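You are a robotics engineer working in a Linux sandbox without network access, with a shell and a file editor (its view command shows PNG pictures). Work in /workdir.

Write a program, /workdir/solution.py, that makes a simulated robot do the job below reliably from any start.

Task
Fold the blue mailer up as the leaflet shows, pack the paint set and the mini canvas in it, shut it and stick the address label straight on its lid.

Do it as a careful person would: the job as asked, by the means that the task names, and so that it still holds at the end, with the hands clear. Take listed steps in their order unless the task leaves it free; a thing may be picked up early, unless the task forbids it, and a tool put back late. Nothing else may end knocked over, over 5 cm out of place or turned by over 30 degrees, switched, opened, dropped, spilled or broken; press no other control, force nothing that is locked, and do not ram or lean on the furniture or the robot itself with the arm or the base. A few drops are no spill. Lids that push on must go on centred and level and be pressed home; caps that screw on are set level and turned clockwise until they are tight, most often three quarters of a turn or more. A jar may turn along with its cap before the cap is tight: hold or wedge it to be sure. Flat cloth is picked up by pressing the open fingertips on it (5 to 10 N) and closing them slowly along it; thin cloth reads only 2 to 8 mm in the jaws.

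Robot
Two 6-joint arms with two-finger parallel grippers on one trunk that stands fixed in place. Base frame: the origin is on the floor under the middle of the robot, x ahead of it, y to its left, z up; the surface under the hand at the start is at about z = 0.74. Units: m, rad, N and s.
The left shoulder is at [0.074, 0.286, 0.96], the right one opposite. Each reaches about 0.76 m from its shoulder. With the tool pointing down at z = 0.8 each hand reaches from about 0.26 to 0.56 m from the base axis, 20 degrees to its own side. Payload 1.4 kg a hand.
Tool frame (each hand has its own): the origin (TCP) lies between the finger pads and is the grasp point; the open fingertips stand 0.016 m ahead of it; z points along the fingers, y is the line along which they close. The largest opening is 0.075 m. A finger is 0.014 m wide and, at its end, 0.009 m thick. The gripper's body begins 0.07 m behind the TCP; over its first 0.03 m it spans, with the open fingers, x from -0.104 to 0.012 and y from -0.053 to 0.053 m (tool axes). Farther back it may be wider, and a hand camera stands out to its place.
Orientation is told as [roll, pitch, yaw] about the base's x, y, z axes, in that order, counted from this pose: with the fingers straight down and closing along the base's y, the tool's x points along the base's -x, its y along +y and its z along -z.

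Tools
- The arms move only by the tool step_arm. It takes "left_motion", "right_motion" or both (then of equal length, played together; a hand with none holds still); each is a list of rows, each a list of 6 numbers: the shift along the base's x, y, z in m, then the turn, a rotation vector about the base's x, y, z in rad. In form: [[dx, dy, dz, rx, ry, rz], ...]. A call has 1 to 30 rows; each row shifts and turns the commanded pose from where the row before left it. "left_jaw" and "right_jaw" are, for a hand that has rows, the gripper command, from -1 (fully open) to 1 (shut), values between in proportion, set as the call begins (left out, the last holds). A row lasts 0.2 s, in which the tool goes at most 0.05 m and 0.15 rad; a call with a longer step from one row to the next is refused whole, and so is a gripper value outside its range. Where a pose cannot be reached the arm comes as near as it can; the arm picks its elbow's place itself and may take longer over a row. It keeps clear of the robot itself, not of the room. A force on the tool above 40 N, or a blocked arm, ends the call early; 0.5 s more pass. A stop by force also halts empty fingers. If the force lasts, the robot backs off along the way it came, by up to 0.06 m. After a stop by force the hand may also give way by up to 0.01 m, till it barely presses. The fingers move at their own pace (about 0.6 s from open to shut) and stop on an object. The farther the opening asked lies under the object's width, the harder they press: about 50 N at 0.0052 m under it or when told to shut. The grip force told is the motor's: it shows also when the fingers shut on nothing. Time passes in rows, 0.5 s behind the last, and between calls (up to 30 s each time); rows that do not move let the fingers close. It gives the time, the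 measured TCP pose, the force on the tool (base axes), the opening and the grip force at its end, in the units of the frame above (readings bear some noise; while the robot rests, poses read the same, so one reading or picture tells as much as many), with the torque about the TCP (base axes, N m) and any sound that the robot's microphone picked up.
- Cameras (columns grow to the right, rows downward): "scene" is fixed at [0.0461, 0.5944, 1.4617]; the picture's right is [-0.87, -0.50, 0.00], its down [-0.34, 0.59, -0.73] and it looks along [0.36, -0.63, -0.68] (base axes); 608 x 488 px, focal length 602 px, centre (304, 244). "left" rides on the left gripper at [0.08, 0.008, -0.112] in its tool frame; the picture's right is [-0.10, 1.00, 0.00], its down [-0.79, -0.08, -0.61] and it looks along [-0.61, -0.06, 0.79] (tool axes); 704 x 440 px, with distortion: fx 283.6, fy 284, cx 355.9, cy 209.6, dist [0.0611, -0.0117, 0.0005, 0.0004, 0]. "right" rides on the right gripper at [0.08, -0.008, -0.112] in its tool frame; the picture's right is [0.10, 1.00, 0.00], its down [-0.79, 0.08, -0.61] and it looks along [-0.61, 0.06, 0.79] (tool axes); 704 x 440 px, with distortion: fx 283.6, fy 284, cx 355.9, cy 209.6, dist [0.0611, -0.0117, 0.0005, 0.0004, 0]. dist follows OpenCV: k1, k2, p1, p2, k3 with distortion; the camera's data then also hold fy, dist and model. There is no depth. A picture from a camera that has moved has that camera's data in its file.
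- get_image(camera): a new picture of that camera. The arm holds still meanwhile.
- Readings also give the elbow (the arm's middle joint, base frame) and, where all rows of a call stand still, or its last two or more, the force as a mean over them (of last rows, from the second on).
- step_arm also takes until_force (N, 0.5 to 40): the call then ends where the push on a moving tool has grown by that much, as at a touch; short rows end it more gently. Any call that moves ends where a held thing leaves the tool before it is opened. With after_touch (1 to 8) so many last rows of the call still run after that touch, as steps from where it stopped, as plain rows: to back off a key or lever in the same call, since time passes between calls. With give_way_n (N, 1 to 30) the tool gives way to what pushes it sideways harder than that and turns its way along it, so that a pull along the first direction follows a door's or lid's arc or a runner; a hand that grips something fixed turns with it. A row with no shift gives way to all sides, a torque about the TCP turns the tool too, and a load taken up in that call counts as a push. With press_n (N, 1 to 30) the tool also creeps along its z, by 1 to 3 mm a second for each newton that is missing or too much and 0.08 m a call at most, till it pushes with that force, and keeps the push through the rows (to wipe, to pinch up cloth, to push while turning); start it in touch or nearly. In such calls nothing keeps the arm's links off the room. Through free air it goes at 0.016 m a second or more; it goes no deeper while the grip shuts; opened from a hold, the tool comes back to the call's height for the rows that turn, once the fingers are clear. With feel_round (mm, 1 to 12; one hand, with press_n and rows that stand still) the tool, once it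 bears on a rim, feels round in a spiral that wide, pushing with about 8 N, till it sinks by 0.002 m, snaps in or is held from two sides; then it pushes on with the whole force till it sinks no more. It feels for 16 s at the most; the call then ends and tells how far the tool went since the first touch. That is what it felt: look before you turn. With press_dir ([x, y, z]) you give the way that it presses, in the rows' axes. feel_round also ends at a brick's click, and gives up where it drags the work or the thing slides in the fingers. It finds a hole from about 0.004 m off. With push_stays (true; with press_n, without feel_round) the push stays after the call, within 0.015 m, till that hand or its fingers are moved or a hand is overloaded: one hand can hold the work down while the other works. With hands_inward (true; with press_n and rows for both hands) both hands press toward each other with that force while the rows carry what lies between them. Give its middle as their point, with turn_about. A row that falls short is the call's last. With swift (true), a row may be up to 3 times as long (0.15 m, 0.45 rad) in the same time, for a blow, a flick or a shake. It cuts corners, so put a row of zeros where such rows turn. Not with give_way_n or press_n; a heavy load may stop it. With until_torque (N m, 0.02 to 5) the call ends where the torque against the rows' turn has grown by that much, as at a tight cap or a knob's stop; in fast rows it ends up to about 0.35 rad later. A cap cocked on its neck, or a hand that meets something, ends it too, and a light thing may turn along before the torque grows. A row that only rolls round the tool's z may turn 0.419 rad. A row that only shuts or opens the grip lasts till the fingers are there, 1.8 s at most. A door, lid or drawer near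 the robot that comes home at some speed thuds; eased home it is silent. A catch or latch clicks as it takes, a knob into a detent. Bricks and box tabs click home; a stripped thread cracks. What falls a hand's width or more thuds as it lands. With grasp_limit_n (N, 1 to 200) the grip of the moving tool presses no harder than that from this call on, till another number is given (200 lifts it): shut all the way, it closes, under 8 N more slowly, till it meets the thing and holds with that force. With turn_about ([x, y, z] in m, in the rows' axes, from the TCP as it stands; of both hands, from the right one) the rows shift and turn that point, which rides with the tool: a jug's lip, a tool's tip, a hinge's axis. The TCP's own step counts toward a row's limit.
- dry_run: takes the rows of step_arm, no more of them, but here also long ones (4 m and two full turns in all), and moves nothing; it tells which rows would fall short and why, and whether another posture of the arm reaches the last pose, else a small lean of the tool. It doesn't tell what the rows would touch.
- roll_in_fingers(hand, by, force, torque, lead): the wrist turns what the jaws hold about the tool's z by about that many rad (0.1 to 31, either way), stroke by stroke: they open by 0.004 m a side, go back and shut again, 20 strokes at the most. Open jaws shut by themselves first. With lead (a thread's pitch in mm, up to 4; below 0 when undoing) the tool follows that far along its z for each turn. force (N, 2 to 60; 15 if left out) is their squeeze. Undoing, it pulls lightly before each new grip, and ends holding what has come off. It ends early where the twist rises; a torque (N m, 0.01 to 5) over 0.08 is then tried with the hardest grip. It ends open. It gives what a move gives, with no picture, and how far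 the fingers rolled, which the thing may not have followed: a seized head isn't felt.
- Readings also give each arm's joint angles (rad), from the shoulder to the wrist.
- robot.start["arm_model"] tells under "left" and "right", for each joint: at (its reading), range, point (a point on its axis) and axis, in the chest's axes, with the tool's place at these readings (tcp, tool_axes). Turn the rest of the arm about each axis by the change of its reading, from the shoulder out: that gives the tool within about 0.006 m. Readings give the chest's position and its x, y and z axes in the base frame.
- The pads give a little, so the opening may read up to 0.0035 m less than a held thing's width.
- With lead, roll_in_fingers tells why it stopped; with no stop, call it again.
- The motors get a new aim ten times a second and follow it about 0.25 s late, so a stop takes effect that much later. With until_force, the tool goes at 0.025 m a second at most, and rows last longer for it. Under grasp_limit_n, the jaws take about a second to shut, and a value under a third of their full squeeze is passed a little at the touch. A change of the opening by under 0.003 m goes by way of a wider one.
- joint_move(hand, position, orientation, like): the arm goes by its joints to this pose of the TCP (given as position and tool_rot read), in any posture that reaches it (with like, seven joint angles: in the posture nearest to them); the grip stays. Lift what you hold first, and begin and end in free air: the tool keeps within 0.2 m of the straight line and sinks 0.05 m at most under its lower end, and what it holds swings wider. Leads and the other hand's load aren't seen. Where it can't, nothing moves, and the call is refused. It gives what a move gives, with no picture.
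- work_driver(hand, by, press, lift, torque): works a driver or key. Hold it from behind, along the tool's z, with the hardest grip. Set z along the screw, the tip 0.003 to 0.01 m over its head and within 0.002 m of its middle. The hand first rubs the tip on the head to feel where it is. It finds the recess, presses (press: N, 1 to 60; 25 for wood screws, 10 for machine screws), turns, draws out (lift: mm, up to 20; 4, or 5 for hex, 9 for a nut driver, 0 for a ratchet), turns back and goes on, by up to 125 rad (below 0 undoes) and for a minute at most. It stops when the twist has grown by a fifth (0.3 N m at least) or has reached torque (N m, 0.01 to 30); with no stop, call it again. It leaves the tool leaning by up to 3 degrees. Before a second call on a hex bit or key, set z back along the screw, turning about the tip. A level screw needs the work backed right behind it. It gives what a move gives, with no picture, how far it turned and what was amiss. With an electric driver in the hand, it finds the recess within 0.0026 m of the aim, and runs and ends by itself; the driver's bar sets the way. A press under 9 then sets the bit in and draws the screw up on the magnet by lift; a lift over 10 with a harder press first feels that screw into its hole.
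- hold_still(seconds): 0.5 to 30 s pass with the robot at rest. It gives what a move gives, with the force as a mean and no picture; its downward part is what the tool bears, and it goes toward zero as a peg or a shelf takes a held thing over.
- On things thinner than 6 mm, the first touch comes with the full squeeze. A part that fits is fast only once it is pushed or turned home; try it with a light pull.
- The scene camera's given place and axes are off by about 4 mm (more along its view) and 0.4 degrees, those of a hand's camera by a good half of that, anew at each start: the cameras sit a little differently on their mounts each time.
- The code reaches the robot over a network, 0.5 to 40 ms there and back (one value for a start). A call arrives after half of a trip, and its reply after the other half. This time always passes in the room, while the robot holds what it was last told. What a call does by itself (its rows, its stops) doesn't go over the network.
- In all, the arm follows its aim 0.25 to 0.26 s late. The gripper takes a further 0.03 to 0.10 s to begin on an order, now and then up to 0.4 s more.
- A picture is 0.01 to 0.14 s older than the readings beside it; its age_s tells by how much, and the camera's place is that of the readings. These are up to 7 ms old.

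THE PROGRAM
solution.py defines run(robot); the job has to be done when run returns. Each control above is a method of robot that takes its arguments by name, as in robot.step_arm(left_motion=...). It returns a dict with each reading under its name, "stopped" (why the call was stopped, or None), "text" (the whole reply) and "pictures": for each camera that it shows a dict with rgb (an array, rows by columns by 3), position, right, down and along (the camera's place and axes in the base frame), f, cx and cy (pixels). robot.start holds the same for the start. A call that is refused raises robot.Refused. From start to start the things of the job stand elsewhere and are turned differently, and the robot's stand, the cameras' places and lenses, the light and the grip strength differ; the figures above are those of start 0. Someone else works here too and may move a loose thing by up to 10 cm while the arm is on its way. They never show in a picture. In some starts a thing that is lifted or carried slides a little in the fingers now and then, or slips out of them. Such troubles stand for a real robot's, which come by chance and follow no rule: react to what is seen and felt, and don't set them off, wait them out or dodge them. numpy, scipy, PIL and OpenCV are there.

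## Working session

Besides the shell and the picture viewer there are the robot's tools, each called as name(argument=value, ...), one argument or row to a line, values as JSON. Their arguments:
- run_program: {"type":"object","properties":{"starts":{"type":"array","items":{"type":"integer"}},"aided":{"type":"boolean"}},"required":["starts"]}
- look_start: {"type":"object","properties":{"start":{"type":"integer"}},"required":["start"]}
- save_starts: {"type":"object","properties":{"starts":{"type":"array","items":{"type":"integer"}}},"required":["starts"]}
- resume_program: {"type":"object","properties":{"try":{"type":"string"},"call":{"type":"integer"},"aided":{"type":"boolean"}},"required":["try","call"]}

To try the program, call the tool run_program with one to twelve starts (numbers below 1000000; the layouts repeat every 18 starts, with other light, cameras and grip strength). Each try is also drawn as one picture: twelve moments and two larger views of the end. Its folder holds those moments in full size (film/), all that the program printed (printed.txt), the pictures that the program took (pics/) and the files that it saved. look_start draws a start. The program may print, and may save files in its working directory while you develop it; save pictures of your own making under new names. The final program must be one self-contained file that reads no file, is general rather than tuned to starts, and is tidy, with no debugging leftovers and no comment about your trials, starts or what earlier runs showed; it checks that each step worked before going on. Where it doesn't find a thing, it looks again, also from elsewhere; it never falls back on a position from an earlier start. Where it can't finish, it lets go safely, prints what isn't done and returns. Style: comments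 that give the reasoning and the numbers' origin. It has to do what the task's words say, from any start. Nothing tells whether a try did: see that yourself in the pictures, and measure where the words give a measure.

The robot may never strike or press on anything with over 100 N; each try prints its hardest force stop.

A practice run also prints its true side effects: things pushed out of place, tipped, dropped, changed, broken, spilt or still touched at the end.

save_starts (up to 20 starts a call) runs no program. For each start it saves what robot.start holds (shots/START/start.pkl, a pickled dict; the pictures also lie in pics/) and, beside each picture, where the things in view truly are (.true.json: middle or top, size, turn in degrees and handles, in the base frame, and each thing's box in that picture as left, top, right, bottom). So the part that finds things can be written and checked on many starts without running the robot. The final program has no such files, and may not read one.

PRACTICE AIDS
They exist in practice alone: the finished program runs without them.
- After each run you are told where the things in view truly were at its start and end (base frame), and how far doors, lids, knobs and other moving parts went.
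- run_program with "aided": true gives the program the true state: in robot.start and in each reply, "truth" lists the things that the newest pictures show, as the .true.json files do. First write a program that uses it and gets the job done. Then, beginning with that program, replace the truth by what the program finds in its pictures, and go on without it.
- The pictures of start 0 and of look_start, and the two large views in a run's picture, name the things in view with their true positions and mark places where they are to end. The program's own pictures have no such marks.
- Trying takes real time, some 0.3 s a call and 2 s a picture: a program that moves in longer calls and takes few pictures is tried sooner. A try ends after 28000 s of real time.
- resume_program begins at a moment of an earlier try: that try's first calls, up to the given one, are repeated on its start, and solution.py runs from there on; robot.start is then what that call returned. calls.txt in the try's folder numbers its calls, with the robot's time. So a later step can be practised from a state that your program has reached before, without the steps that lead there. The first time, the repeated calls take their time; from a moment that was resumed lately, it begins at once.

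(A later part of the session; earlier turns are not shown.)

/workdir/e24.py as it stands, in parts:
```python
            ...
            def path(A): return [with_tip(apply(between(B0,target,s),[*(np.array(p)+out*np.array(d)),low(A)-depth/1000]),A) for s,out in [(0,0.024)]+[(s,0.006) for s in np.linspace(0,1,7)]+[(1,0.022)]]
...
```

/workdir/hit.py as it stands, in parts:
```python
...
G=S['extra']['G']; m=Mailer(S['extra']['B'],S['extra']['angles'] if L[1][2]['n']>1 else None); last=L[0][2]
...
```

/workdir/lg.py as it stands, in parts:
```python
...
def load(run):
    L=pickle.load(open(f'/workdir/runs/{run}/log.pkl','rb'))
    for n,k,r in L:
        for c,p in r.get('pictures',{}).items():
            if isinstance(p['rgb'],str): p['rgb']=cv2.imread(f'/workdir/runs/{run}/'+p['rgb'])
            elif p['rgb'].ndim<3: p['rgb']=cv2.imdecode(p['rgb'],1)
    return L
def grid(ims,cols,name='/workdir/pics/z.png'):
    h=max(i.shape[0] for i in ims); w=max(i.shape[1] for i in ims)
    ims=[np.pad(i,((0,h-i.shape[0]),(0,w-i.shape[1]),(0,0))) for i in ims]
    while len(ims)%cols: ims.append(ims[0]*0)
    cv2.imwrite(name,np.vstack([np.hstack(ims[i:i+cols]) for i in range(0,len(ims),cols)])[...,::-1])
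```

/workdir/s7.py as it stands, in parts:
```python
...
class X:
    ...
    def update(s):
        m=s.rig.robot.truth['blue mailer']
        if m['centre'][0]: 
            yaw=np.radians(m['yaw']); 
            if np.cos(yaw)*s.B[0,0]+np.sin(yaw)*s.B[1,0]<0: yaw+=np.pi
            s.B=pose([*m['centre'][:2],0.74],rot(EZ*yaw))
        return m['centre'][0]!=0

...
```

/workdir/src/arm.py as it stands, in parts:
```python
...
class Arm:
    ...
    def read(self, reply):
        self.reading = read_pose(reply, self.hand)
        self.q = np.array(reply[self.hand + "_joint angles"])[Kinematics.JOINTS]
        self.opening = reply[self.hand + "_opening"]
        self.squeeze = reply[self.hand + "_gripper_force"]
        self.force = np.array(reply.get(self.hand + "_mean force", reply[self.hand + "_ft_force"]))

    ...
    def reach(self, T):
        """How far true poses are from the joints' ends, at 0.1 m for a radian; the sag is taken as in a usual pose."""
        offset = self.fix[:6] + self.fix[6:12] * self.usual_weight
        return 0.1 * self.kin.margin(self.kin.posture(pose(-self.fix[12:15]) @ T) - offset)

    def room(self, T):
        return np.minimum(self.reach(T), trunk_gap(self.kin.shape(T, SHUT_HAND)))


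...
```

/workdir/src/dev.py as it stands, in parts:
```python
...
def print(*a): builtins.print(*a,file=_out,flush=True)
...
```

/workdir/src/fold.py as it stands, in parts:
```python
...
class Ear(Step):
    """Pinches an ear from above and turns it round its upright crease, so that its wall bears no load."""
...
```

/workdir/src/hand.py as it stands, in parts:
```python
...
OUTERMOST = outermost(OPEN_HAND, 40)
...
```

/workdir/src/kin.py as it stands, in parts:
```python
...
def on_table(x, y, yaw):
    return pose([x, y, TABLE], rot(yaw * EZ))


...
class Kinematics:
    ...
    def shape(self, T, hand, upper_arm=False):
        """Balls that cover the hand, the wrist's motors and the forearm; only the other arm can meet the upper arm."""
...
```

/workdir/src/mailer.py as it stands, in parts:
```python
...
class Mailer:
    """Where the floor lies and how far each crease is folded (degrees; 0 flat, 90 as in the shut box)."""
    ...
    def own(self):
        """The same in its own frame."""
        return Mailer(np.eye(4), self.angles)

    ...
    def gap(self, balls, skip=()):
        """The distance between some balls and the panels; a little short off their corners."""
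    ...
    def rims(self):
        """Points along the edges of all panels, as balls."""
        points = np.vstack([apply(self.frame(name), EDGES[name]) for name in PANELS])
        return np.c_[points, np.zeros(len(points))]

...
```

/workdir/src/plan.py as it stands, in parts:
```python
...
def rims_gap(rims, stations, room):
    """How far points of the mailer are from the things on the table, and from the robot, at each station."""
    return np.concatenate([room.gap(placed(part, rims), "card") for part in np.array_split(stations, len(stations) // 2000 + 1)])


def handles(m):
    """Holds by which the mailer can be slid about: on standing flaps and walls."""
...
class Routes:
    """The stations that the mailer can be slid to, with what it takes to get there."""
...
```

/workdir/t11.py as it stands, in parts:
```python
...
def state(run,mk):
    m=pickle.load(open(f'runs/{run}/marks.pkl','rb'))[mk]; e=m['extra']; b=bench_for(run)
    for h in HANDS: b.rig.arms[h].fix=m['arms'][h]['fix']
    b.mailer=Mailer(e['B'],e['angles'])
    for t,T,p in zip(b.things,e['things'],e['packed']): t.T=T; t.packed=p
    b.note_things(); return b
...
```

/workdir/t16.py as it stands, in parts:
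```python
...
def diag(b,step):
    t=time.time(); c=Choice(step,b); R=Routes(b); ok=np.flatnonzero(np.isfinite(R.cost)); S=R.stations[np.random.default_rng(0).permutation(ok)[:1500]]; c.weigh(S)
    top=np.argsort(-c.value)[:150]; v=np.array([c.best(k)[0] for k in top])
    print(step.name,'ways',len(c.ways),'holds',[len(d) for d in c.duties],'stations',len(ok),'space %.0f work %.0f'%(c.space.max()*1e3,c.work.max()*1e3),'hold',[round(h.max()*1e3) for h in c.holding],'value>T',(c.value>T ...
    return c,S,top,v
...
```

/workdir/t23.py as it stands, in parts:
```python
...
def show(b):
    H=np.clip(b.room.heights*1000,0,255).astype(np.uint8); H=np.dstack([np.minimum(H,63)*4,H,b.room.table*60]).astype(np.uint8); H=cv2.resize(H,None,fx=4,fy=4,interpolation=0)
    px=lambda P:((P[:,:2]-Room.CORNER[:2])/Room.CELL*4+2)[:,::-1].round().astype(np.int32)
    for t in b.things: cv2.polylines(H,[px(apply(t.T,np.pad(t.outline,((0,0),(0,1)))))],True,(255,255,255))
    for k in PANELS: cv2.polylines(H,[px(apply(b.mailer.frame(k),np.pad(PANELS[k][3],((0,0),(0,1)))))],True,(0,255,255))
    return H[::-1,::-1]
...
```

```bash
cd /workdir && cat src/plan.py; cat t11.py t23.py t16.py
```

```text
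class Room:
    """The table and how far each point above it is from the things that stand there."""
    CELL = 0.007
    CORNER = np.array([0.0, -0.77, TABLE])
    SHAPE, LEVELS = (130, 220), 80

    def __init__(self, heights, table):
        self.heights, self.table = heights, table
        layers = [self.cells() + level * self.CELL * EZ for level in range(self.LEVELS)]

        def field(distance):
            return np.dstack([np.float32(distance(points)) for points in layers])

        plate = field(trunk_distance)
        # What else each kind of thing must keep off: a hand that works alone has the other arm parked beside it.
        # The shelf's size includes the margin that the robot keeps with its hands, which the card doesn't need.
        self.robot = {"card": plate + 0.012, "hand": plate} | {
            hand: np.minimum(plate, field(lambda p: box_distance(p, pose([0.19, -side * 0.41, 1.17]), [0.18, 0.085, 0.21])))
            for hand, side in zip(HANDS, (1, -1))}
        self.set_things([])

    @classmethod
    def unseen(cls):
        """The room before it is mapped: the table's loose things are up to 0.08 m high, leaflets stand at its back."""
        x = cls.cells()[..., 0]
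        return cls(np.clip(3 * (x - 0.48), 0.08, 0.35), x > 0)

    @classmethod
    def mapped(cls, views, blank, boxes):
        """From pictures of the table with the flat blank and some known loose things on it."""
        cells = cls.cells()
        wood, free = [camera.shows("wood") for camera in views], [1 - camera.hidden for camera in views]

        def shows_table(z):
            """Whether about half of the pictures show the table behind each cell at this height."""
            seen, in_view = (sum(table_map(camera, np.float32(image), cls.CELL, cls.CORNER[:2], cls.SHAPE, TABLE + z)
                                 for camera, image in zip(views, images)) for images in (wood, free))
            # From afar, parts of the robot that aren't masked hide much, so the near pictures have their own say.
            from_near = mosaic(views, wood, cls.CELL, cls.CORNER[:2], cls.SHAPE, TABLE + z) > 0.5
            return (seen > 0.9) & ((seen > 0.42 * in_view) | from_near)

        bare = ndimage.binary_opening(shows_table(0), np.ones((3, 3)))
        # The table is square to the robot; its front and its left end are where most of the wood stops.
        rows, columns = np.flatnonzero(bare.sum(1) > 25), np.flatnonzero(bare.sum(0) > 15)
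        table = np.zeros(cls.SHAPE, bool)
        table[rows[0] + 1:, :columns[-1]] = True
        flat = apply(inv(blank), cells)
        known = bare | ~table | np.array([[cv2.pointPolygonTest(OUTLINE.astype(np.float32), p[:2], True) > -0.012
                                           for p in row] for row in flat])
        for T, half in boxes:
            known |= (np.abs(apply(inv(T), cells))[..., :2] < half[:2] + 0.012 + half[2]).all(-1)
        known = ~ndimage.binary_opening(~known, np.ones((3, 3)), border_value=1)
        # Where no table shows past a thing, it is a leaflet, which leans back by 1 in 3.
        behind = cells[..., 0] - np.maximum.accumulate(np.where(known, cells[..., 0], 0), 0)
        heights = np.where(known, 0, np.minimum(0.01 + 3 * behind, 0.4))
        for z in np.arange(0.22, 0.01, -0.02):
            heights[~known & shows_table(z)] = z
        # Shadows make low patches: small ones, and some beside the loose things.
        patches, count = ndimage.label(heights > 0)
        shadow = (ndimage.maximum(heights, patches, range(count + 1)) < 0.045) & (np.bincount(patches.ravel()) < 60)
        heights[shadow[patches]] = 0
        for T, half in boxes:
            heights[(heights < 0.045) & (np.abs(apply(inv(T), cells))[..., :2] < half[:2] + 0.045).all(-1)] = 0
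        return cls(heights, table)

    @classmethod
    def cells(cls):
        return np.dstack([*(np.indices(cls.SHAPE) * cls.CELL + cls.CORNER[:2, None, None]), np.full(cls.SHAPE, TABLE)])

    def review(self, thing):
        """Strikes out low patches round a thing where its latest pictures show the table, or the thing itself."""
        cells = self.cells()
        beyond = (np.abs(apply(inv(thing.T), cells)) - thing.half)[..., :2].max(-1)
        wood = (camera.shows("wood") for camera in thing.pictures)
        bare = mosaic(thing.pictures, wood, self.CELL, self.CORNER[:2], self.SHAPE, TABLE)
        self.heights[(self.heights < 0.12) & ((beyond < 0.012) | (beyond < 0.1) & (bare > 0.5))] = 0

    def set_things(self, boxes):
        """Adds loose things, each a pose and its half sizes, to what stands fixed."""
        heights = self.heights.copy()
        for T, half in boxes:
            under = (np.abs(apply(inv(T), self.cells()))[..., :2] < half[:2]).all(-1)
            heights[under] = np.maximum(heights[under], T[2, 3] + half[2] - TABLE)
        free = (np.arange(self.LEVELS) + 0.5) * self.CELL > heights[..., None]
        field = np.float32((ndimage.distance_transform_edt(free) - 0.5) * self.CELL)
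        self.fields = {kind: np.minimum(field, near).ravel() for kind, near in self.robot.items()}

    def index(self, points, axis):
        cell = ((points[..., axis] - self.CORNER[axis]) / self.CELL + 0.5).astype(np.int32)
        return np.clip(cell, 0, (*self.SHAPE, self.LEVELS)[axis] - 1)

    def gap(self, balls, kind="hand"):
        flat = (self.index(balls, 0) * self.SHAPE[1] + self.index(balls, 1)) * self.LEVELS + self.index(balls, 2)
        return (self.fields[kind][flat] - balls[..., 3]).min(-1)

    def bears(self, points):
        return self.table[self.index(points, 0), self.index(points, 1)].all(-1)


# A clearance of GOOD covers what the arms' calibration and their sag leave open; under TIGHT nothing is tried.
GOOD, TIGHT = 0.014, 0.005


class Way:
    """One hand's part in a step: key poses in the mailer's frame, the first of them in free air."""

    def __init__(self, poses, shape, how, cost=0.0, presses=False, only=None, shared=(slice(None),), errand=None):
        self.poses, self.shape, self.how, self.cost = np.array(poses), shape, how, cost
        self.presses = presses   # on the card, so that the table must be under its last pose
        self.only = only         # the arm that it is for, if not for both
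        self.shared = shared     # for each duty of the other hand, the poses at which it is there too
        self.errand = errand     # the hand's balls where it fetches something, in the room's frame

    def clearance(self, arm, stations, room, alone):
        T = stations[:, None] @ self.poses
        gap = np.where((room.bears(T[:, -1:, :3, 3]) | (not self.presses)) & (self.only in (None, arm)), 1.0, -1.0)
        for k in range(len(self.poses)):
            ok = gap > TIGHT
            gap[ok] = np.minimum(gap[ok], arm.reach(T[ok, k]))
        for k in range(len(self.poses)):
            ok = gap > TIGHT
            balls = arm.kin.shape(T[ok, k], self.shape[OUTERMOST])
            gap[ok] = np.minimum(gap[ok], room.gap(balls, arm.hand if alone else "hand"))
        return gap


class Step:
    """Something to be done to the mailer. It offers ways for the working hand and for one that holds."""
    name = ""
    support = [(0, 0)]   # places on the blank (mm) that need the table under them
    loose = ()           # the creases that it changes
    opening = 0.03       # of the jaws, to let go if it fails
    failures = ()        # the arm, the way and the station of each try that didn't work

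    def ways(self, m):
        raise NotImplementedError

    def duties(self, m):
        """For each thing that the other hand has to do in turn, the holds that would serve."""
        return []

    def states(self, m):
        return [m]

    def sequel(self, m):
        """Steps of which one has to be possible afterwards at the same station, and the mailer as they find it."""
        return [], m


class Choice:
    """The best way of doing a step, for each of many places of the mailer (stations)."""

    def __init__(self, step, bench, m=None):
        self.step, self.m, self.room, self.arms = step, m or bench.mailer.own(), bench.room, bench.arms
        self.ways, self.duties, self.hand_gaps = step.ways(self.m), step.duties(self.m), {}
        steps, after = step.sequel(self.m)
        self.sequel = [Choice(later, bench, after) for later in steps]
        self.here = bench.mailer.T
        self.weigh(self.here[None])

    def weigh(self, stations):
        step, m, room, self.stations = self.step, self.m, self.room, stations
        self.space = np.where(room.bears(placed(stations, np.pad(step.support, ((0, 0), (0, 2))) / 1000)), 1.0, -1.0)
        # The card may come nearer to things than a hand may, and where it lies already it has room.
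        lying = np.where(np.abs(stations - self.here).max((1, 2)) < 1e-6, 1, rims_gap(m.rims(), stations, room))
        swept = [state.rims()[np.abs(state.rims() - m.rims()).max(1) > 0.001] for state in step.states(m)]
        for gap in [lying] + [rims_gap(rims, stations, room) for rims in swept if len(rims)]:
            self.space = np.minimum(self.space, gap + 0.008)
        self.work = self.values(self.ways, self.space > TIGHT, not self.duties)
        for arm, how, T in step.failures:
            # What has failed at about this station is left as a last resort, and that arm is trusted less there.
            near = np.linalg.norm((stations - T)[:, :2] @ [[0.1, 0], [0, 0], [0, 0], [0, 1]], axis=(1, 2)) < 0.04
            share = np.where(near, np.array([[0.15 if way.how == how else 0.7] for way in self.ways] or 1), 1)
            values = self.work[self.arms.index(arm)]
            values[:] = np.minimum(values, TIGHT + share * (values - TIGHT))
        by_arm, self.holding = self.work.max(1), []
        for holds in self.duties:
            self.holding.append(self.values(holds, by_arm.max(0) > TIGHT, False))
            by_arm = np.minimum(by_arm, self.holding[-1].max(1)[::-1])
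        self.value = by_arm.max(0)
        for later in self.sequel:
            later.weigh(stations)
        if self.sequel:
            self.value = np.minimum(self.value, np.max([later.value for later in self.sequel], 0))

    def values(self, ways, wanted, alone):
        """Clearance less cost, by arm, way and station."""
        out = np.full((2, max(1, len(ways)), len(wanted)), -1, np.float32)
        for (a, arm), (w, way) in itertools.product(enumerate(self.arms), enumerate(ways)):
            gap = np.minimum(way.clearance(arm, self.stations[wanted], self.room, alone), self.space[wanted])
            if way.errand is not None and (ok := gap > TIGHT).any():
                gap[ok] = np.minimum(gap[ok], self.m.gap(placed(np.linalg.inv(self.stations[wanted][ok]), way.errand)))
            out[a, w, wanted] = np.minimum(gap, 2 * GOOD) - way.cost
        return out

    def best(self, k):
        """At one station: the value, the working arm and its way, the other arm and its hold for each duty."""
        best = (-1.0,)
        for flat in np.argsort(-self.work[..., k], None)[:24]:
            a, w = np.unravel_index(flat, self.work.shape[:2])
            value, holds = self.work[a, w, k], []
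            for duty in range(len(self.duties)):
                if value > max(best[0], TIGHT):
                    value, hold = self.beside(a, w, duty, k, max(best[0], TIGHT), value)
                    holds.append(hold)
            if value > max(best[0], TIGHT):
                best = (value, self.arms[a], self.ways[w], self.arms[1 - a], *holds)
        if self.sequel and best[0] > TIGHT:
            best = (min(best[0], max(later.best(k)[0] for later in self.sequel)), *best[1:])
        return best

    def beside(self, a, w, duty, k, least, enough):
        """The best hold for a duty beside a way of the working arm, and its value."""
        way, holds, S = self.ways[w], self.duties[duty], self.stations[k]
        poses = way.poses[way.shared[duty]]
        if not holds:
            return -1.0, None
        if (w, duty) not in self.hand_gaps:
            holding = placed(np.array([h.poses[-1] for h in holds]), SHUT_HAND)
            self.hand_gaps[w, duty] = hands_apart(placed(poses, way.shape), holding)
        hopes = np.minimum(self.holding[duty][1 - a, :, k], self.hand_gaps[w, duty])
        order = np.argsort(-hopes)[:30]
        order = order[hopes[order] > least]
        if not len(order):
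            return -1.0, None
        # The forearms, unlike the hands, lie differently at each station.
        arm, holder, values = self.arms[a], self.arms[1 - a], hopes[order]
        poses, held = S @ poses, S @ np.array([holds[h].poses[-1] for h in order])
        for poses, held in ((poses, held), (arm.commanded(poses), holder.commanded(held))):
            if values.max() > least:
                swept, balls, hand = arm.kin.shape(poses, way.shape, True), holder.kin.shape(held, SHUT_HAND, True), len(SHUT_HAND)
                values = np.min([values, hands_apart(swept[:, hand:], balls), hands_apart(swept[:, :hand], balls[:, hand:])], 0)
        return min(values.max(), enough), holds[order[values.argmax()]]


def hands_apart(swept, others):
    """The room between one arm's balls in some poses and the other's in each of some, less what the robot keeps."""
    swept = swept.reshape(-1, 4)
    small, large = swept[swept[:, 3] < 0.01], swept[swept[:, 3] >= 0.01]
    gaps = cdist(others.reshape(-1, 4)[:, :3], large[:, :3]) - large[:, 3] - 0.003
    gaps = gaps.min(1).reshape(others.shape[:2])
    if len(small):
        distance, nearest = cKDTree(small[:, :3]).query(others[..., :3], distance_upper_bound=0.1)
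        gaps = np.minimum(gaps, distance - np.r_[small[:, 3], 0][nearest] - 0.007)
    return (gaps - others[..., 3]).min(1)


def rims_gap(rims, stations, room):
    """How far points of the mailer are from the things on the table, and from the robot, at each station."""
    return np.concatenate([room.gap(placed(part, rims), "card") for part in np.array_split(stations, len(stations) // 2000 + 1)])


def handles(m):
    """Holds by which the mailer can be slid about: on standing flaps and walls."""
    spots = [("front", u, -84) for u in (-35, 35)] + [("tuck", 0, 232)]
    spots += [(("inner", s), s * 188, 0) for s in (1, -1)] + [(("wing", s), s * 104, 160) for s in (1, -1)]
    spots = [(name, u, v) for name, u, v in spots if 55 < m.slope(name) < 110 and m.at(name, u, v)[2] < 0.075]
    walls = [(("outer", s), s * 125, -15) for s in (1, -1) if m.locked(s)]
    tilts = (0, -18, 18, -36, 36) if len(walls) == 2 else (0, -20, 20) if len(spots) < 4 else (0,)
    ways = []
    for (name, u, v), flip, tilt in itertools.product(spots + walls, (1, -1), tilts):
        # The jaws come down nearer to upright than the flap stands, and turn it that far.
        turn = np.clip(88 - m.slope(name), -8, 18)
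        G, own = m.folded({name: m.angles[name] + turn}).grasping(name, u, v, flip, tilt), [name]
        if name[0] == "outer":
            G = shifted(G, 0.0034 * m.way(name, 0, 0, 1))
            own += [(part, name[1]) for part in ("top", "inner", "front ear", "back ear")]
        poses, width = np.array([shifted(G, -0.055 * G[:3, 2]), G]), 0.028 + 0.001 * abs(turn)
        if m.gap(placed(np.r_[poses, [poses.mean(0)]], hand_shape(width)), own).min() > 0.005:
            # A pull on the front wall could bend it open again while nothing holds it.
            ways.append(Way(poses, hand_shape(width), (name, width), abs(tilt) * 1e-4 + 0.002 * (name == "front")))
    return ways


MIDDLE = np.array([[0, 0.02, 0, 0], [0, 0.06, 0, 0]])   # the mailer's centre of weight lies between these


def pushed(point, way, length):
    """How the flat blank moves when a point of it is pushed; its friction acts about 0.13 m from its middle."""
    middle = MIDDLE[:, :3].mean(0)
    lever = cross(point - middle, way)[2]
    shift = length / (1 + (lever / 0.13) ** 2)
    return shifted(turn_about(middle, EZ, shift * lever / 0.13 ** 2), shift * way)


class Routes:
    """The stations that the mailer can be slid to, with what it takes to get there."""
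    STEP = (0.015, 0.015, math.radians(7.5))
    REGRASP = 25   # as costly as so many steps

    def __init__(self, bench):
        m, room = bench.mailer.own(), bench.room
        here = np.r_[bench.mailer.T[:2, 3], yaw_of(bench.mailer.T)]
        spans = [np.arange(min(0, round((low - at) / step)), max(0, round((high - at) / step)) + 1)
                 for at, step, low, high in zip(here, self.STEP, (0.2, -0.34), (0.54, 0.22))] + [np.arange(48)]
        index = np.stack(np.meshgrid(*spans, indexing="ij"), -1)
        places = here + index.reshape(-1, 3) * self.STEP
        stations = np.array([on_table(0, 0, yaw) for yaw in places[:48, 2]])[index[..., 2].ravel()]
        stations[:, :2, 3] = places[:, :2]
        first = np.flatnonzero(~index.reshape(-1, 3).any(1))[0]
        gap = rims_gap(m.rims(), stations, room)
        free = (gap >= min(0.004, gap[first])) & room.bears(placed(stations, MIDDLE))
        free[first] = True
        number = np.where(free, np.cumsum(free) - 1, -1).reshape(index.shape[:3])
        self.stations, self.gap, self.first, n = stations[free], gap[free], number.ravel()[first], free.sum()
        self.grasps = [(arm, way) for arm in bench.rig.arms.values() for way in handles(m)]
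        # One layer of the graph for the mailer let go, and one for each grasp.
        padded = np.pad(number, ((1, 1), (1, 1), (0, 0)), constant_values=-1)
        steps = [(np.roll(padded, d, (0, 1, 2))[1:-1, 1:-1][number >= 0], np.linalg.norm(d))
                 for d in itertools.product((-1, 0, 1), repeat=3) if d > (0, 0, 0)]
        near = np.clip(1 - self.gap / 0.015, 0, 2) * 6
        edges = [np.zeros((3, 0), np.float32)]
        for layer, (arm, way) in enumerate(self.grasps, 1):
            reach = way.clearance(arm, self.stations, room, True)
            # Where the mailer lies now, a grasp that is just possible is better than none.
            ok = reach > np.where(np.linalg.norm(self.stations - bench.mailer.T, axis=(1, 2)) < 0.04, TIGHT, 0.01)
            a = np.flatnonzero(ok)
            edges.append(np.float32([a, a + layer * n, self.REGRASP * (0.5 + 100 * way.cost) + 0 * a]))
            for b, length in steps:
                a = np.flatnonzero(ok & (b >= 0) & ok[b])
                edges.append(np.float32([a + layer * n, b[a] + layer * n, length * (1 + near[a] + near[b[a]])]))
        edges = np.hstack(edges)
        edges = sparse.csr_matrix((edges[2], np.int32(edges[:2])), shape=(n * (len(self.grasps) + 1),) * 2)
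        cost, self.before = dijkstra(edges, False, self.first, True)
        self.cost = cost[:n]

    def first_stroke(self, goal):
        """The grasp and the stations of the first part of the way to a station."""
        nodes, n = [goal], len(self.stations)
        while nodes[-1] != self.first:
            nodes.append(self.before[nodes[-1]])
        stroke = list(itertools.takewhile(lambda node: node >= n, nodes[-2::-1]))
        return self.grasps[stroke[0] // n - 1], self.stations[np.array(stroke) % n]
exec(open('t7.py').read().split("if __name__")[0])
def state(run,mk):
    m=pickle.load(open(f'runs/{run}/marks.pkl','rb'))[mk]; e=m['extra']; b=bench_for(run)
    for h in HANDS: b.rig.arms[h].fix=m['arms'][h]['fix']
    b.mailer=Mailer(e['B'],e['angles'])
    for t,T,p in zip(b.things,e['things'],e['packed']): t.T=T; t.packed=p
    b.note_things(); return b
if __name__=='__main__':
    b=state('084_start64','h'); c=b.goods[1]; print(c.T[:2,3],np.degrees(yaw_of(c.T)),{(a.hand,t):round(g,3) for (a,t),(g,_) in b.grasps_on(c).items()})
    G=c.T@c.grasp(1,0); print([b.rig.right.reach(np.array([c.T@c.grasp(f,t) for f in (1,-1)])) for t in (0,-24,24,-36,36)])
    H=np.clip(b.room.heights*1000,0,255).astype(np.uint8); H=np.dstack([H*4,H,b.room.table*60]).astype(np.uint8)
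    for t in b.things:
        p=((apply(t.T,np.pad(t.outline,((0,0),(0,1))))[:,:2]-Room.CORNER[:2])/Room.CELL)[:,::-1]; cv2.polylines(H,[p.round().astype(np.int32)],True,(255,255,255))
    sc=load('084_start64'); P=[p['rgb'] for n,k,r in sc[1:] for c,p in r.get('pictures',{}).items() if c=='scene']
    grid([cv2.resize(H[::-1,::-1],None,fx=3,fy=3,interpolation=0),P[-1]],2)
exec(open("t16.py").read().rsplit("if __name"+"__",1)[0])
def show(b):
    H=np.clip(b.room.heights*1000,0,255).astype(np.uint8); H=np.dstack([np.minimum(H,63)*4,H,b.room.table*60]).astype(np.uint8); H=cv2.resize(H,None,fx=4,fy=4,interpolation=0)
    px=lambda P:((P[:,:2]-Room.CORNER[:2])/Room.CELL*4+2)[:,::-1].round().astype(np.int32)
    for t in b.things: cv2.polylines(H,[px(apply(t.T,np.pad(t.outline,((0,0),(0,1)))))],True,(255,255,255))
    for k in PANELS: cv2.polylines(H,[px(apply(b.mailer.frame(k),np.pad(PANELS[k][3],((0,0),(0,1)))))],True,(0,255,255))
    return H[::-1,::-1]
if __name__=='__main__':
  b=state('086_start81','z'); m=b.mailer
  for s in stages(b)[0]:
    c=Choice(s,b); print(s.flap,'space',c.space*1000,'work',c.work.max()*1000)
    for w in c.ways:
        T=m.T@w.poses
        for a in b.arms: print('   ',a.hand,w.how,round(w.cost*1000),(a.reach(T)*1000).round(),(b.room.gap(a.kin.shape(T,w.shape[OUTERMOST]),a.hand)*1000).round()) if (a.reach(T)>-0.03).all() else 0
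  grid([show(b),cv2.imread('runs/086_start81/film/'+sorted(os.listdir('runs/086_start81/film'))[-3])[...,::-1]],2)
exec(open("t11.py").read().rsplit("if __name"+"__",1)[0])
def last(run,i=-1):
    M=pickle.load(open(f'runs/{run}/marks.pkl','rb')); b=state(run,list(M)[-1]); k=pickle.load(open(f'runs/{run}/looks.pkl','rb'))[1:][i]; b.mailer=Mailer(*k['after']); return b
def diag(b,step):
    t=time.time(); c=Choice(step,b); R=Routes(b); ok=np.flatnonzero(np.isfinite(R.cost)); S=R.stations[np.random.default_rng(0).permutation(ok)[:1500]]; c.weigh(S)
    top=np.argsort(-c.value)[:150]; v=np.array([c.best(k)[0] for k in top])
    print(step.name,'ways',len(c.ways),'holds',[len(d) for d in c.duties],'stations',len(ok),'space %.0f work %.0f'%(c.space.max()*1e3,c.work.max()*1e3),'hold',[round(h.max()*1e3) for h in c.holding],'value>T',(c.value>TIGHT).sum(),'best',np.sort(v)[::-1][np.minimum([0,5,20],len(v)-1)]*1e3,'hg',max([g.max() for g in c.hand_gaps.values()],default=0).round(3) if c.hand_gaps else '','t',round(time.time()-t))
    return c,S,top,v
if __name__=='__main__':
    for run,steps in (('085_start71',[Ear('front',1),Ear('front',-1)]),('085_start72',[Ear('front',1),Ear('front',-1)]),('085_start73',[Ear('back',1),Ear('back',-1)]),('085_start65',0),('085_start67',0)):
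        b=last(run); m=b.mailer; print(run,m.T[:2,3],{k:round(v) for k,v in m.angles.items() if v})
        for s in steps or [Shut([]),Shut([StickLabel(b,0),StickLabel(b,180)])]:
            if not s.done(m,0): diag(b,s)
```

```bash
cd /workdir && export OMP_NUM_THREADS=1 OPENBLAS_NUM_THREADS=1 && awk '{printf "%s:%s:%s ", $1,$2,substr($4,1,4)}' runs/090_start230/calls.txt | tr ' ' '\n' | tail -75 | tr '\n' ' '; python3 - <<'E'
import glob,os,cv2,numpy as np
d='runs/090_start230'
calls=[l.split() for l in open(d+'/calls.txt') if l[0].isdigit()]
pics=sorted(glob.glob(d+'/pics/*.png'),key=lambda f:int(os.path.basename(f).split('_')[0]))[3:]
shots=[c for c in calls if c[3]=='get_image']
h=[(f,c) for f,c in zip(pics,shots) if 'scene' not in f][-16:]
T=[]
for f,c in h:
    im=cv2.resize(cv2.imread(f),(352,220)); cv2.putText(im,c[0]+' '+c[1]+' '+f.split('_')[-1][0],(3,16),0,0.6,(0,0,255),2); T.append(im)
cv2.imwrite('pics/z.png',np.vstack([np.hstack(T[i:i+4]) for i in range(0,16,4)]))
E
```

```text
389:494.9:get_ 390:502.6:step 391:503.7:step 392:506.4:step 393:508.1:step 394:509.9:step 395:510.8:step 396:510.8:get_ 397:510.9:get_ 398:513.6:step 399:516.4:step 400:517.5:step 401:518.5:step 402:519.4:step 403:521.1:step 404:522.1:step 405:523.9:step 406:525.1:step 407:527.0:step 408:527.1:get_ 409:527.2:get_ 410:528.7:step 411:530.1:step 412:531.1:step 413:532.0:step 414:534.0:step 415:535.1:step 416:537.2:step 417:537.2:get_ 418:537.4:get_ 419:538.9:step 420:539.8:step 421:541.6:step 422:542.6:step 423:544.1:step 424:545.0:step 425:547.8:step 426:549.6:step 427:550.7:step 428:550.7:get_ 429:550.9:get_ 430:552.5:step 431:553.8:step 432:555.0:step 433:556.3:step 434:557.5:step 435:558.8:step 436:560.0:step 437:570.5:hold 438:571.5:step 439:572.7:step 440:574.0:step 441:575.1:step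 442:576.2:step 443:576.2:get_ 444:576.4:get_ 445:580.6:step 446:581.8:step 447:584.8:step 448:587.5:step 449:588.9:step 450:589.8:step 451:589.8:get_ 452:590.0:get_ 453:598.5:step 454:601.2:step 455:601.2:get_ 456:601.2:get_ 457:603.1:step 458:607.0:step 459:607.3:get_ 460:607.3:get_ 461:608.5:step 462:610.2:step 463:612.1:step 
```

View /workdir/pics/z.png

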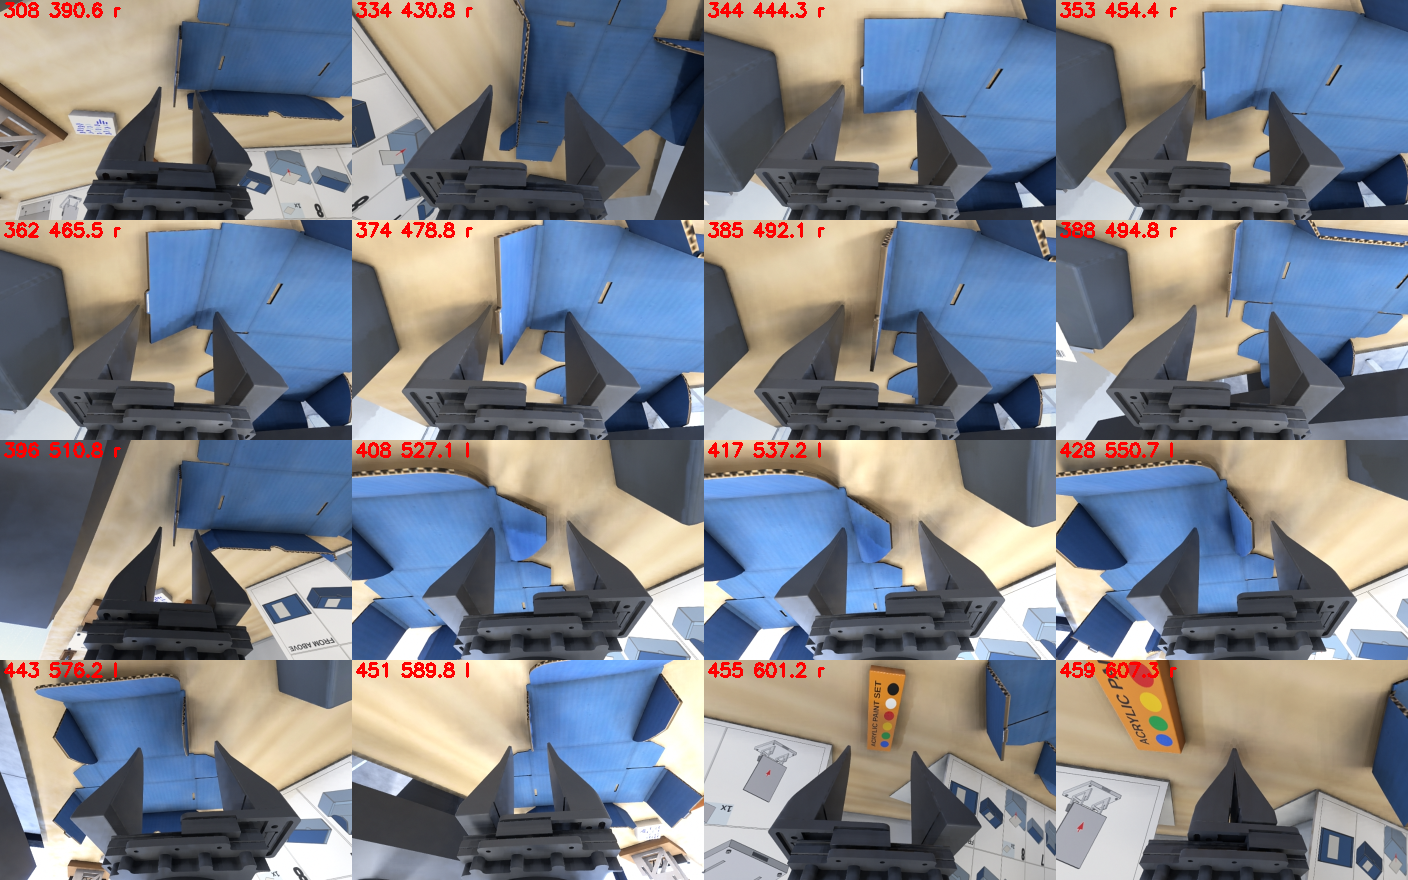

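```bash
cd /workdir && export OMP_NUM_THREADS=1 OPENBLAS_NUM_THREADS=1 && cat > t42.py <<'E'
exec(open("t23.py").read().rsplit("if __name"+"__",1)[0])
def stuck():
    b=state('091_start230','b'); G=pickle.load(open('runs/091_start230/marks.pkl','rb'))['b']['extra']['G']
    A=dict(b.mailer.angles); A.update({'front':94.3,('front ear',1):-39.4,('front ear',-1):-39.4,('top',1):52.7,('inner',1):30.5,('top',-1):53.4,('inner',-1):35,('wing',-1):89.7})
    b.mailer=Mailer(G@on_table(0.318,-0.209,np.radians(-45)),A); return b
if __name__=='__main__':
    b=stuck(); print(b.mailer.angles)
    m=b.mailer.own(); print('rim gap',rims_gap(m.rims(),b.mailer.T[None],b.room))
    for w in handles(m):
        for a in b.arms:
            T=b.mailer.T@w.poses; print(a.hand,w.how,(a.reach(T)*1000).round(),(b.room.gap(a.kin.shape(T,w.shape[OUTERMOST]),a.hand)*1000).round()) if a.reach(T).min()>-0.03 else 0
    R=Routes(b); print(len(R.cost),np.isfinite(R.cost).sum())
    for s in (Ear('front',1),Ear('front',-1)): diag(b,s)
    grid([show(b)],1)
E
python3 t42.py
```

```text
{'floor': 0.0, 'front': 94.3, 'back': 0.0, 'lid': -1.112515327219052, 'tuck': 64.22727005290211, ('front ear', 1): -39.4, ('back ear', 1): 1.209763954939791, ('wing', 1): 92.99605240911812, ('outer', 1): 0.0, ('top', 1): 52.7, ('inner', 1): 30.5, ('front ear', -1): -39.4, ('back ear', -1): -3.0721733769994026, ('wing', -1): 89.7, ('outer', -1): 0.0, ('top', -1): 53.4, ('inner', -1): 35}
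rim gap [0.03]
right ('front', np.float64(0.0343)) [65. 55.] [65. 40.]
right ('front', np.float64(0.0343)) [29. 30.] [38.  0.]
right ('front', np.float64(0.0343)) [78. 74.] [110.  75.]
right ('front', np.float64(0.0343)) [-3. -2.] [63. 49.]
right ('tuck', np.float64(0.046)) [ 5. 28.] [64. 46.]
right (('inner', 1), np.float64(0.032799999999999996)) [52. 71.] [34. 17.]
right (('inner', 1), np.float64(0.032799999999999996)) [-15. -15.] [75. 64.]
left (('inner', -1), np.float64(0.028400000000000005)) [49. 66.] [ 11. -31.]
left (('inner', -1), np.float64(0.028400000000000005)) [ 9. 10.] [22. 15.]
right (('inner', -1), np.float64(0.028400000000000005)) [71. 85.] [22. 15.]
right (('wing', 1), np.float64(0.03299605240911812)) [21. 39.] [18. -1.]
left (('wing', -1), np.float64(0.029700000000000004)) [48. 64.] [128. 115.]
left (('wing', -1), np.float64(0.029700000000000004)) [49. 50.] [118.  90.]
right (('wing', -1), np.float64(0.029700000000000004)) [42. 59.] [118.  90.]
6543 6543
turn a front ear in ways 10 holds [9] stations 6543 space 65 work 23 hold [28] value>T 143 best [14.83 14.83 14.83] hg 0.033 t 3
turn a front ear in ways 10 holds [13] stations 6543 space 65 work 22 hold [28] value>T 72 best [19.51 14.83 12.24] hg 0.041 t 2
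```

View /workdir/pics/z.png

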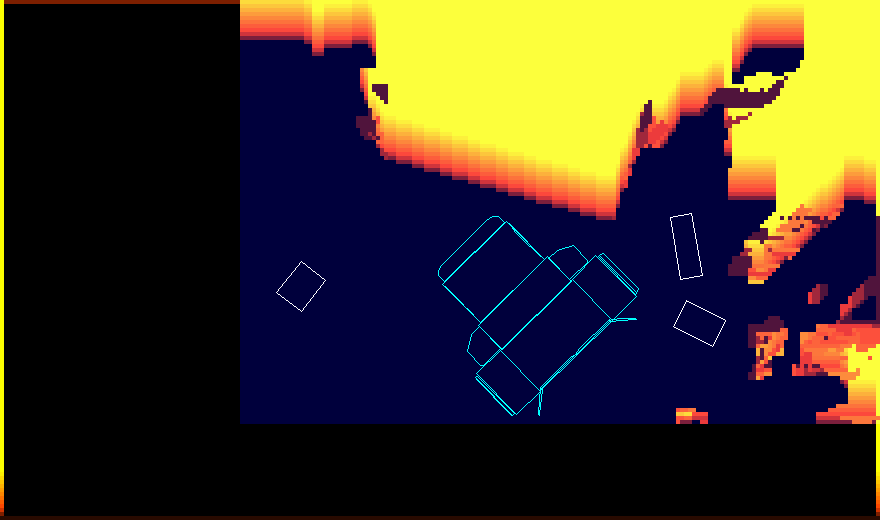

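```bash
cd /workdir && sed -n 335,445p src/fold.py; sed -n 1,62p src/see.py; sed -n 1,90p src/arm.py; cat runs/090_start230/pics/$(ls runs/090_start230/pics | grep json | tail -1)
```

```text
def side_holds(m, states, side, firm=False):
    """Holds at the far end from the side that is being worked on. Only those on the floor keep it from tipping."""
    far = lambda turn: 90 + side * (90 + turn)
    slants = [(0, 0)] + [(far(turn), lean) for turn in (-50, 0, 50) for lean in (14, 26)]
    holds = []
    if m.angles["outer", -side] < 8 and not firm:
        # The standing flap and the ears leave little room there; they yield to the fingers' taper.
        for graze, places in ((0, (0,)), (0.003, (-25, 25))):
            if len(holds) < 8:
                holds += floor_holds(m, states, [(("outer", -side), -side * 116, v) for v in places], slants, graze=graze)
    elif m.locked(-side) and not firm:
        holds = wall_holds(m, states, -side, (-15, 15), slants)
    for graze in (0, 0.003):
        if len(holds) < 8:
            holds += floor_holds(m, states, [("floor", -side * u, v) for u in (28, 43) for v in (-20, -5, 15)],
                                 [(far(turn), lean) for turn in (-20, 0, 20, 40) for lean in (18, 27)],
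                                 [far(turn) for turn in range(-60, 61, 20)], graze)
    return holds


class Ear(Step):
    """Pinches an ear from above and turns it round its upright crease, so that its wall bears no load."""
    OUT, UP, GOAL, LET_GO = 36, 35, 146, 106   # mm from the ear's crease and from its wall's; degrees

    def __init__(self, wall, side):
        self.wall, self.ear, self.side, self.name = wall, (wall + " ear", side), side, f"turn a {wall} ear in"
        self.upward, self.opposite = (EY, "front ear") if wall == "back" else (-EY, "back ear")
        self.loose = [self.ear]

    def done(self, m, tries):
        return m.angles[self.ear] > 62

    def pinching(self, m, angle, flip, tilt):
        # An ear that is turned in would strike the floor if its wall leaned inward.
        F = m.folded({self.ear: angle, self.wall: np.interp(angle, (0, 40), (m.angles[self.wall], 90.5))}).frame(self.ear)
        tip = apply(F, (self.side * (85 + self.OUT) * EX + (49 + self.UP) * self.upward + 1.5 * EZ) / 1000)
        lean = math.radians(tilt)
        return tool(tip, -F[:3, :3] @ (math.cos(lean) * self.upward + math.sin(lean) * self.side * EX), flip * F[:3, 2])

    def duties(self, m):
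        return [side_holds(m, [m], self.side)]

    def ways(self, m):
        ways, rest, inner = [], m.angles[self.ear], ("inner", self.side)
        # The side's standing flap yields to the fingers' sloping edge, but they may also catch it and drag it along.
        near, m = (m.folded({inner: m.angles[inner] - give}) for give in (3, max(3, m.slope(inner) - 72)))
        for ahead, flip, tilt in itertools.product((0, 20, 40), (1, -1), (0, -6, -10, -14, 8, 18)):
            # The open jaws may start ahead of the ear, which saves the wrist some of its turn.
            first, width = rest + ahead, 0.022 + 0.07 * math.tan(math.radians(ahead))
            poses = np.array([self.pinching(m, angle, flip, tilt) for angle in np.linspace(first, self.GOAL, 17)])
            last = self.pinching(m, self.LET_GO, flip, tilt)
            coming, turning = placed(poses[0] @ APPROACH, hand_shape(min(width, 0.075))), placed(poses, SHUT_HAND)
            gap = min(m.gap(coming, [self.ear]).min(), m.gap(turning, [self.ear, (self.opposite, self.side)]).min() + 0.004)
            catch = max(0, 0.007 - near.gap(np.vstack([coming, turning]), set(PANELS) - {inner}).min())
            if gap > 0.003 and width < 0.085:
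                poses = [poses[0] @ pose([0, 0, -0.05]), *poses[::4], last @ pose([0, 0, -0.05])]
                ways.append(Way(poses, AJAR_HAND, (first, width, flip, tilt),
                                max(0, 0.008 - gap, 2 * catch) + 1e-4 * abs(tilt) + 5e-5 * ahead))
        return ways

    def run(self, bench, arm, way, holder, hold):
        rig, m = bench.rig, bench.mailer
        first, width, *how = way.how
        bench.press(holder, hold, 14)
        bench.travel(arm, m.T @ way.poses[0], width)
        rig.move({arm: m.T @ way.poses[1]}, speed=0.1)
        rig.grip({arm: 0}, grasp_limit_n=200)
        if not 0.001 < arm.opening < 0.006:
            raise Trouble("the jaws missed the ear")
        twist = crease_moment(0.054, self.GOAL) * m.crease(self.ear)[:3, 1]
        rig.move({arm: [self.pinching(m, angle, *how) for angle in np.linspace(first, self.GOAL - 15, 6)]
                  + [arm.loaded(self.pinching(m, self.GOAL, *how), np.zeros(3), torque=-twist)]}, speed=0.08)
        rig.wait(8)
        rig.move({arm: [self.pinching(m, angle, *how) for angle in np.linspace(self.GOAL, self.LET_GO, 4)]}, speed=0.08)
        rig.grip({arm: 0.014})
        rig.move({arm: m.T @ way.poses[-1]}, speed=0.15)
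        bench.let_go(holder)
        bench.mailer = m.folded({self.ear: 85})
        bench.look(arm, self.ear)


def with_side(m, side, outer, slope):
    """The mailer with an outer wall at one angle and the inner wall at another slope."""
    # The two creases beside the narrow strip on top share the bend.
    top = (slope - outer) / 2
    return m.folded({("outer", side): outer, ("top", side): top, ("inner", side): slope - outer - top})


class RollOver(Step):
    """The jaws lift an outer wall by its inner one; then one finger tips that over, and the jaws shut on both."""
    name = "roll a side wall over"
    LIFT = [(20, 84), (40, 93), (59, 102)]   # outer wall, slope of the inner wall
    # The same, with the wrist's lean outward and how far down the inner wall its finger is.
    CLOSE = [(45, 152, 45, 40), (62, 155, 45, 40), (80, 165, 40, 40), (90, 185, 38, 36), (90, 205, 38, 26), (90, 230, 38, 17)]
    HOME = [(90, 234, 18, 22), (90, 242, 4, 30), (90, 252, 0, 38), (90, 270, 0, 39), (90, 270, 0, 43)]

    def __init__(self, side):
        self.side, self.outer, self.inner, self.clicks = side, ("outer", side), ("inner", side), 0
        self.loose, self.opening = [self.outer, ("top", side), self.inner], 0.075

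    def done(self, m, tries):
        # Tabs that have missed their slots can stand on the floor and look just the same.
        return m.locked(self.side) and (self.clicks > 0 or tries > 2)

    def raised(self, m):
        return m if m.angles[self.outer] > 18 else m.folded({self.outer: 28})

    def states(self, m):
        return [m, m.folded({self.outer: 86}), with_side(m, self.side, 90, 180)]

    def duties(self, m):


class Camera:
    """A picture with its lens, and the pose (columns: right, down, along) it was taken from."""

    def __init__(self, picture):
        self.rgb = np.asarray(picture["rgb"])
        self.f = np.array([picture["f"], picture.get("fy", picture["f"])])
        # The given centre counts from the picture's corner, numpy from the first pixel's middle.
        self.centre = np.array([picture["cx"], picture["cy"]]) - 0.5
        self.dist = np.array(picture.get("dist", np.zeros(5)), float)
        axes = np.array([picture["right"], picture["down"], picture["along"]], float).T
        self.T = pose(picture["position"], Rotation.from_matrix(axes).as_matrix())
        self.given, self.arm = self.T, None
        self.hidden, self.colours = np.zeros(self.rgb.shape[:2], np.uint8), {}

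    @property
    def chroma(self):
        return self.rgb[..., 2].astype(np.float32) - self.rgb[..., 0]

    @property
    def blue(self):
        return self.chroma / (self.rgb[..., 2].astype(np.float32) + self.rgb[..., 0] + 20)

    def shows(self, colour):
        """1 where the picture has a colour, else 0. The limits lie between what the things show in any light."""
        if not self.colours:
            blue, light = self.blue, self.rgb.max(-1)
            # Colour casts and glare differ, so the other colours are told from the table as it looks in this picture.
            table = np.median(np.r_[blue[(blue < -0.06) & (light > 85)][::7], -0.12])
            warm = blue < 0.5 * table
            grey, orange = ~warm & (blue < 0.2), (blue < 1.4 * table - 0.04) & (light > 85)
            wood = warm & ~orange & (light > 85)
            # The label is brighter than the table; its feeder, even where it shines, has at most 0.7 of that.
            limit = max(130, 0.85 * np.median(np.r_[light[wood][::7], 0]))
            masks = {"card": blue > 0.22, "wood": wood, "orange": orange, "white": grey & (light > 135),
                     "paper": grey & (light > limit + 5), "dark": grey & (light < limit - 5)}
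            self.colours = {name: np.packbits(mask & (self.hidden == 0)) for name, mask in masks.items()}
        return np.unpackbits(self.colours[colour], count=self.hidden.size).reshape(self.hidden.shape).astype(np.float32)

    def hide(self, balls):
        """Marks what lies behind the hull of some balls."""
        depth = (balls[:, :3] - self.T[:3, 3]) @ self.T[:3, 2]
        balls = balls[depth > 0.02]
        # The balls cut the corners of the fingers' roots, which are nearest to the hand's camera.
        margin = np.interp(depth[depth > 0.02], [0.08, 0.14], [0.008, 0.002])[:, None, None]
        if len(balls):
            ring = np.array([(math.cos(a), math.sin(a), 0) for a in np.arange(8) * np.pi / 4]) @ self.T[:3, :3].T
            pixels = self.project(balls[:, None, :3] + (balls[:, None, 3:] + margin) * ring).reshape(-1, 2)
            cv2.fillConvexPoly(self.hidden, cv2.convexHull(pixels.astype(np.int32)), 1)

    def project(self, points, T=None):
        T = self.T if T is None else T
        p = (np.asarray(points, float) - T[:3, 3]) @ T[:3, :3]
        z = np.maximum(p[..., 2], 1e-3)
        x, y = p[..., 0] / z, p[..., 1] / z
        k1, k2, p1, p2, k3 = self.dist
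        r2 = np.minimum(x * x + y * y, 3.0)   # the polynomial holds inside the picture only
        g = 1 + r2 * (k1 + r2 * (k2 + r2 * k3))
        out = np.stack([x * g + 2 * p1 * x * y + p2 * (r2 + 2 * x * x),
                        y * g + p1 * (r2 + 2 * y * y) + 2 * p2 * x * y], -1)
        return out * self.f + self.centre


class Trouble(Exception):
    """A step that didn't work."""


class Arm:
    """One arm: its readings, its command, and the calibration that turns readings into true poses."""
    # Calibration: joint offsets, sag per N m of weight, shift and tilt of the shoulder, camera mount.
    SPREAD = np.r_[np.radians([2, 2, 2, 3, 2, 2]), np.radians([0.001, 0.06, 0.1, 0.25, 0.25, 0.5]),
                   0.015, 0.008, 0.008, np.radians([0.3, 0.7]), [0.002] * 3, np.radians([0.25] * 3)]
    USUAL = np.r_[np.zeros(6), np.radians([0, 0.02, 0.03, 0.45, 0.4, 0.5]), np.zeros(11)]
    STIFFNESS = np.array([150, 250, 120, 20, 10, 12.0])   # N m a radian, from pressing on the table

    def __init__(self, start, hand):
        self.hand = hand
        self.side = 1 if hand == "left" else -1
        self.kin = Kinematics(start, hand)
        self.fix = self.USUAL.copy()
        self.command = read_pose(start, hand)
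        self.read(start)
        self.mount = inv(self.reading) @ Camera(start["pictures"][hand]).T
        self.aim = self.now()
        self.load = np.zeros((0, 4))   # balls round what the hand carries, in tool axes
        self.retreat = None            # while it holds the mailer down: the way back
        self.usual_weight = self.weight(self.kin.posture(pose([0.38, 0.1 * self.side, 0.78], DOWN)))[1]

    def read(self, reply):
        self.reading = read_pose(reply, self.hand)
        self.q = np.array(reply[self.hand + "_joint angles"])[Kinematics.JOINTS]
        self.opening = reply[self.hand + "_opening"]
        self.squeeze = reply[self.hand + "_gripper_force"]
        self.force = np.array(reply.get(self.hand + "_mean force", reply[self.hand + "_ft_force"]))

    def weight(self, q):
        """The tool's pose by the readings and the torque of the arm's own weight at each joint."""
        T, p, a = self.kin.forward(q)
        # Rough masses: their scale is absorbed by the fitted sag.
        masses = np.array([0, 1.4, 1.0, 0.45, 0.4, 0.7])
        centres = np.array([p[0], (p[1] + p[2]) / 2, (p[2] + p[3]) / 2, p[4], p[5], apply(T, [-0.04, 0, -0.09])])
        beyond = np.cumsum(masses[::-1])[::-1]
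        moment = np.cumsum((masses[:, None] * centres)[::-1], 0)[::-1] - beyond[:, None] * p
        return T, 9.81 * (moment[:, 0] * a[:, 1] - moment[:, 1] * a[:, 0])

    def correction(self, q, fix=None, weight=None):
        """The true tool pose is this times the pose that is read at q."""
        fix = self.fix if fix is None else fix
        T, torque = self.weight(q) if weight is None else weight
        bent = self.kin.forward(q + fix[:6] + fix[6:12] * torque)[0]
        shoulder = self.kin.points[0]
        tilt = rot([fix[15], fix[16], 0])
        return pose(shoulder - tilt @ shoulder + fix[12:15], tilt) @ bent @ inv(T)

    def lens(self, fix=None):
        fix = self.fix if fix is None else fix
        return self.mount @ pose(fix[17:20], rot(fix[20:23]))

    def now(self):
        return self.correction(self.q) @ self.reading

    def solve(self, target):
        """The command and the joint angles that give a true pose."""
        q = self.kin.posture(target)
        q = self.q if np.isnan(q).any() else q
        for _ in range(3):
            command = inv(self.correction(q)) @ target
            found = self.kin.posture(command)
            q = q if np.isnan(found).any() else found
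        return command, found

    def commanded(self, poses):
        """About the commands for some true poses near each other. It is by these that the robot keeps its arms apart."""
        q = self.kin.posture(poses[len(poses) // 2])
        return inv(self.correction(self.q if np.isnan(q).any() else q)) @ poses

    def loaded(self, T, force, at=None, torque=0):
        """Where to aim so that the hand stands at T while it pushes at a point (its tips) and twists so hard."""
        q = self.solve(T)[1]
        if np.isnan(q).any():
            return T
        free, J = self.kin.jacobian(q)
        wrench = np.r_[force, cross((tip_of(T) if at is None else at) - T[:3, 3], force) + torque]
        bent = self.kin.forward(q + J.T @ wrench / self.STIFFNESS)[0]
        return pose(T[:3, 3] + bent[:3, 3] - free[:3, 3], bent[:3, :3] @ free[:3, :3].T @ T[:3, :3])

    def reach(self, T):
        """How far true poses are from the joints' ends, at 0.1 m for a radian; the sag is taken as in a usual pose."""
        offset = self.fix[:6] + self.fix[6:12] * self.usual_weight
        return 0.1 * self.kin.margin(self.kin.posture(pose(-self.fix[12:15]) @ T) - offset)

{"position": [0.3543, 0.7712, 1.1041], "right": [-0.9995, 0.0321, 0.0], "down": [0.0087, 0.2694, -0.963], "along": [-0.0309, -0.9625, -0.2695], "f": 653.0, "cx": 304.0, "cy": 244.0, "age_s": 0.036}
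```

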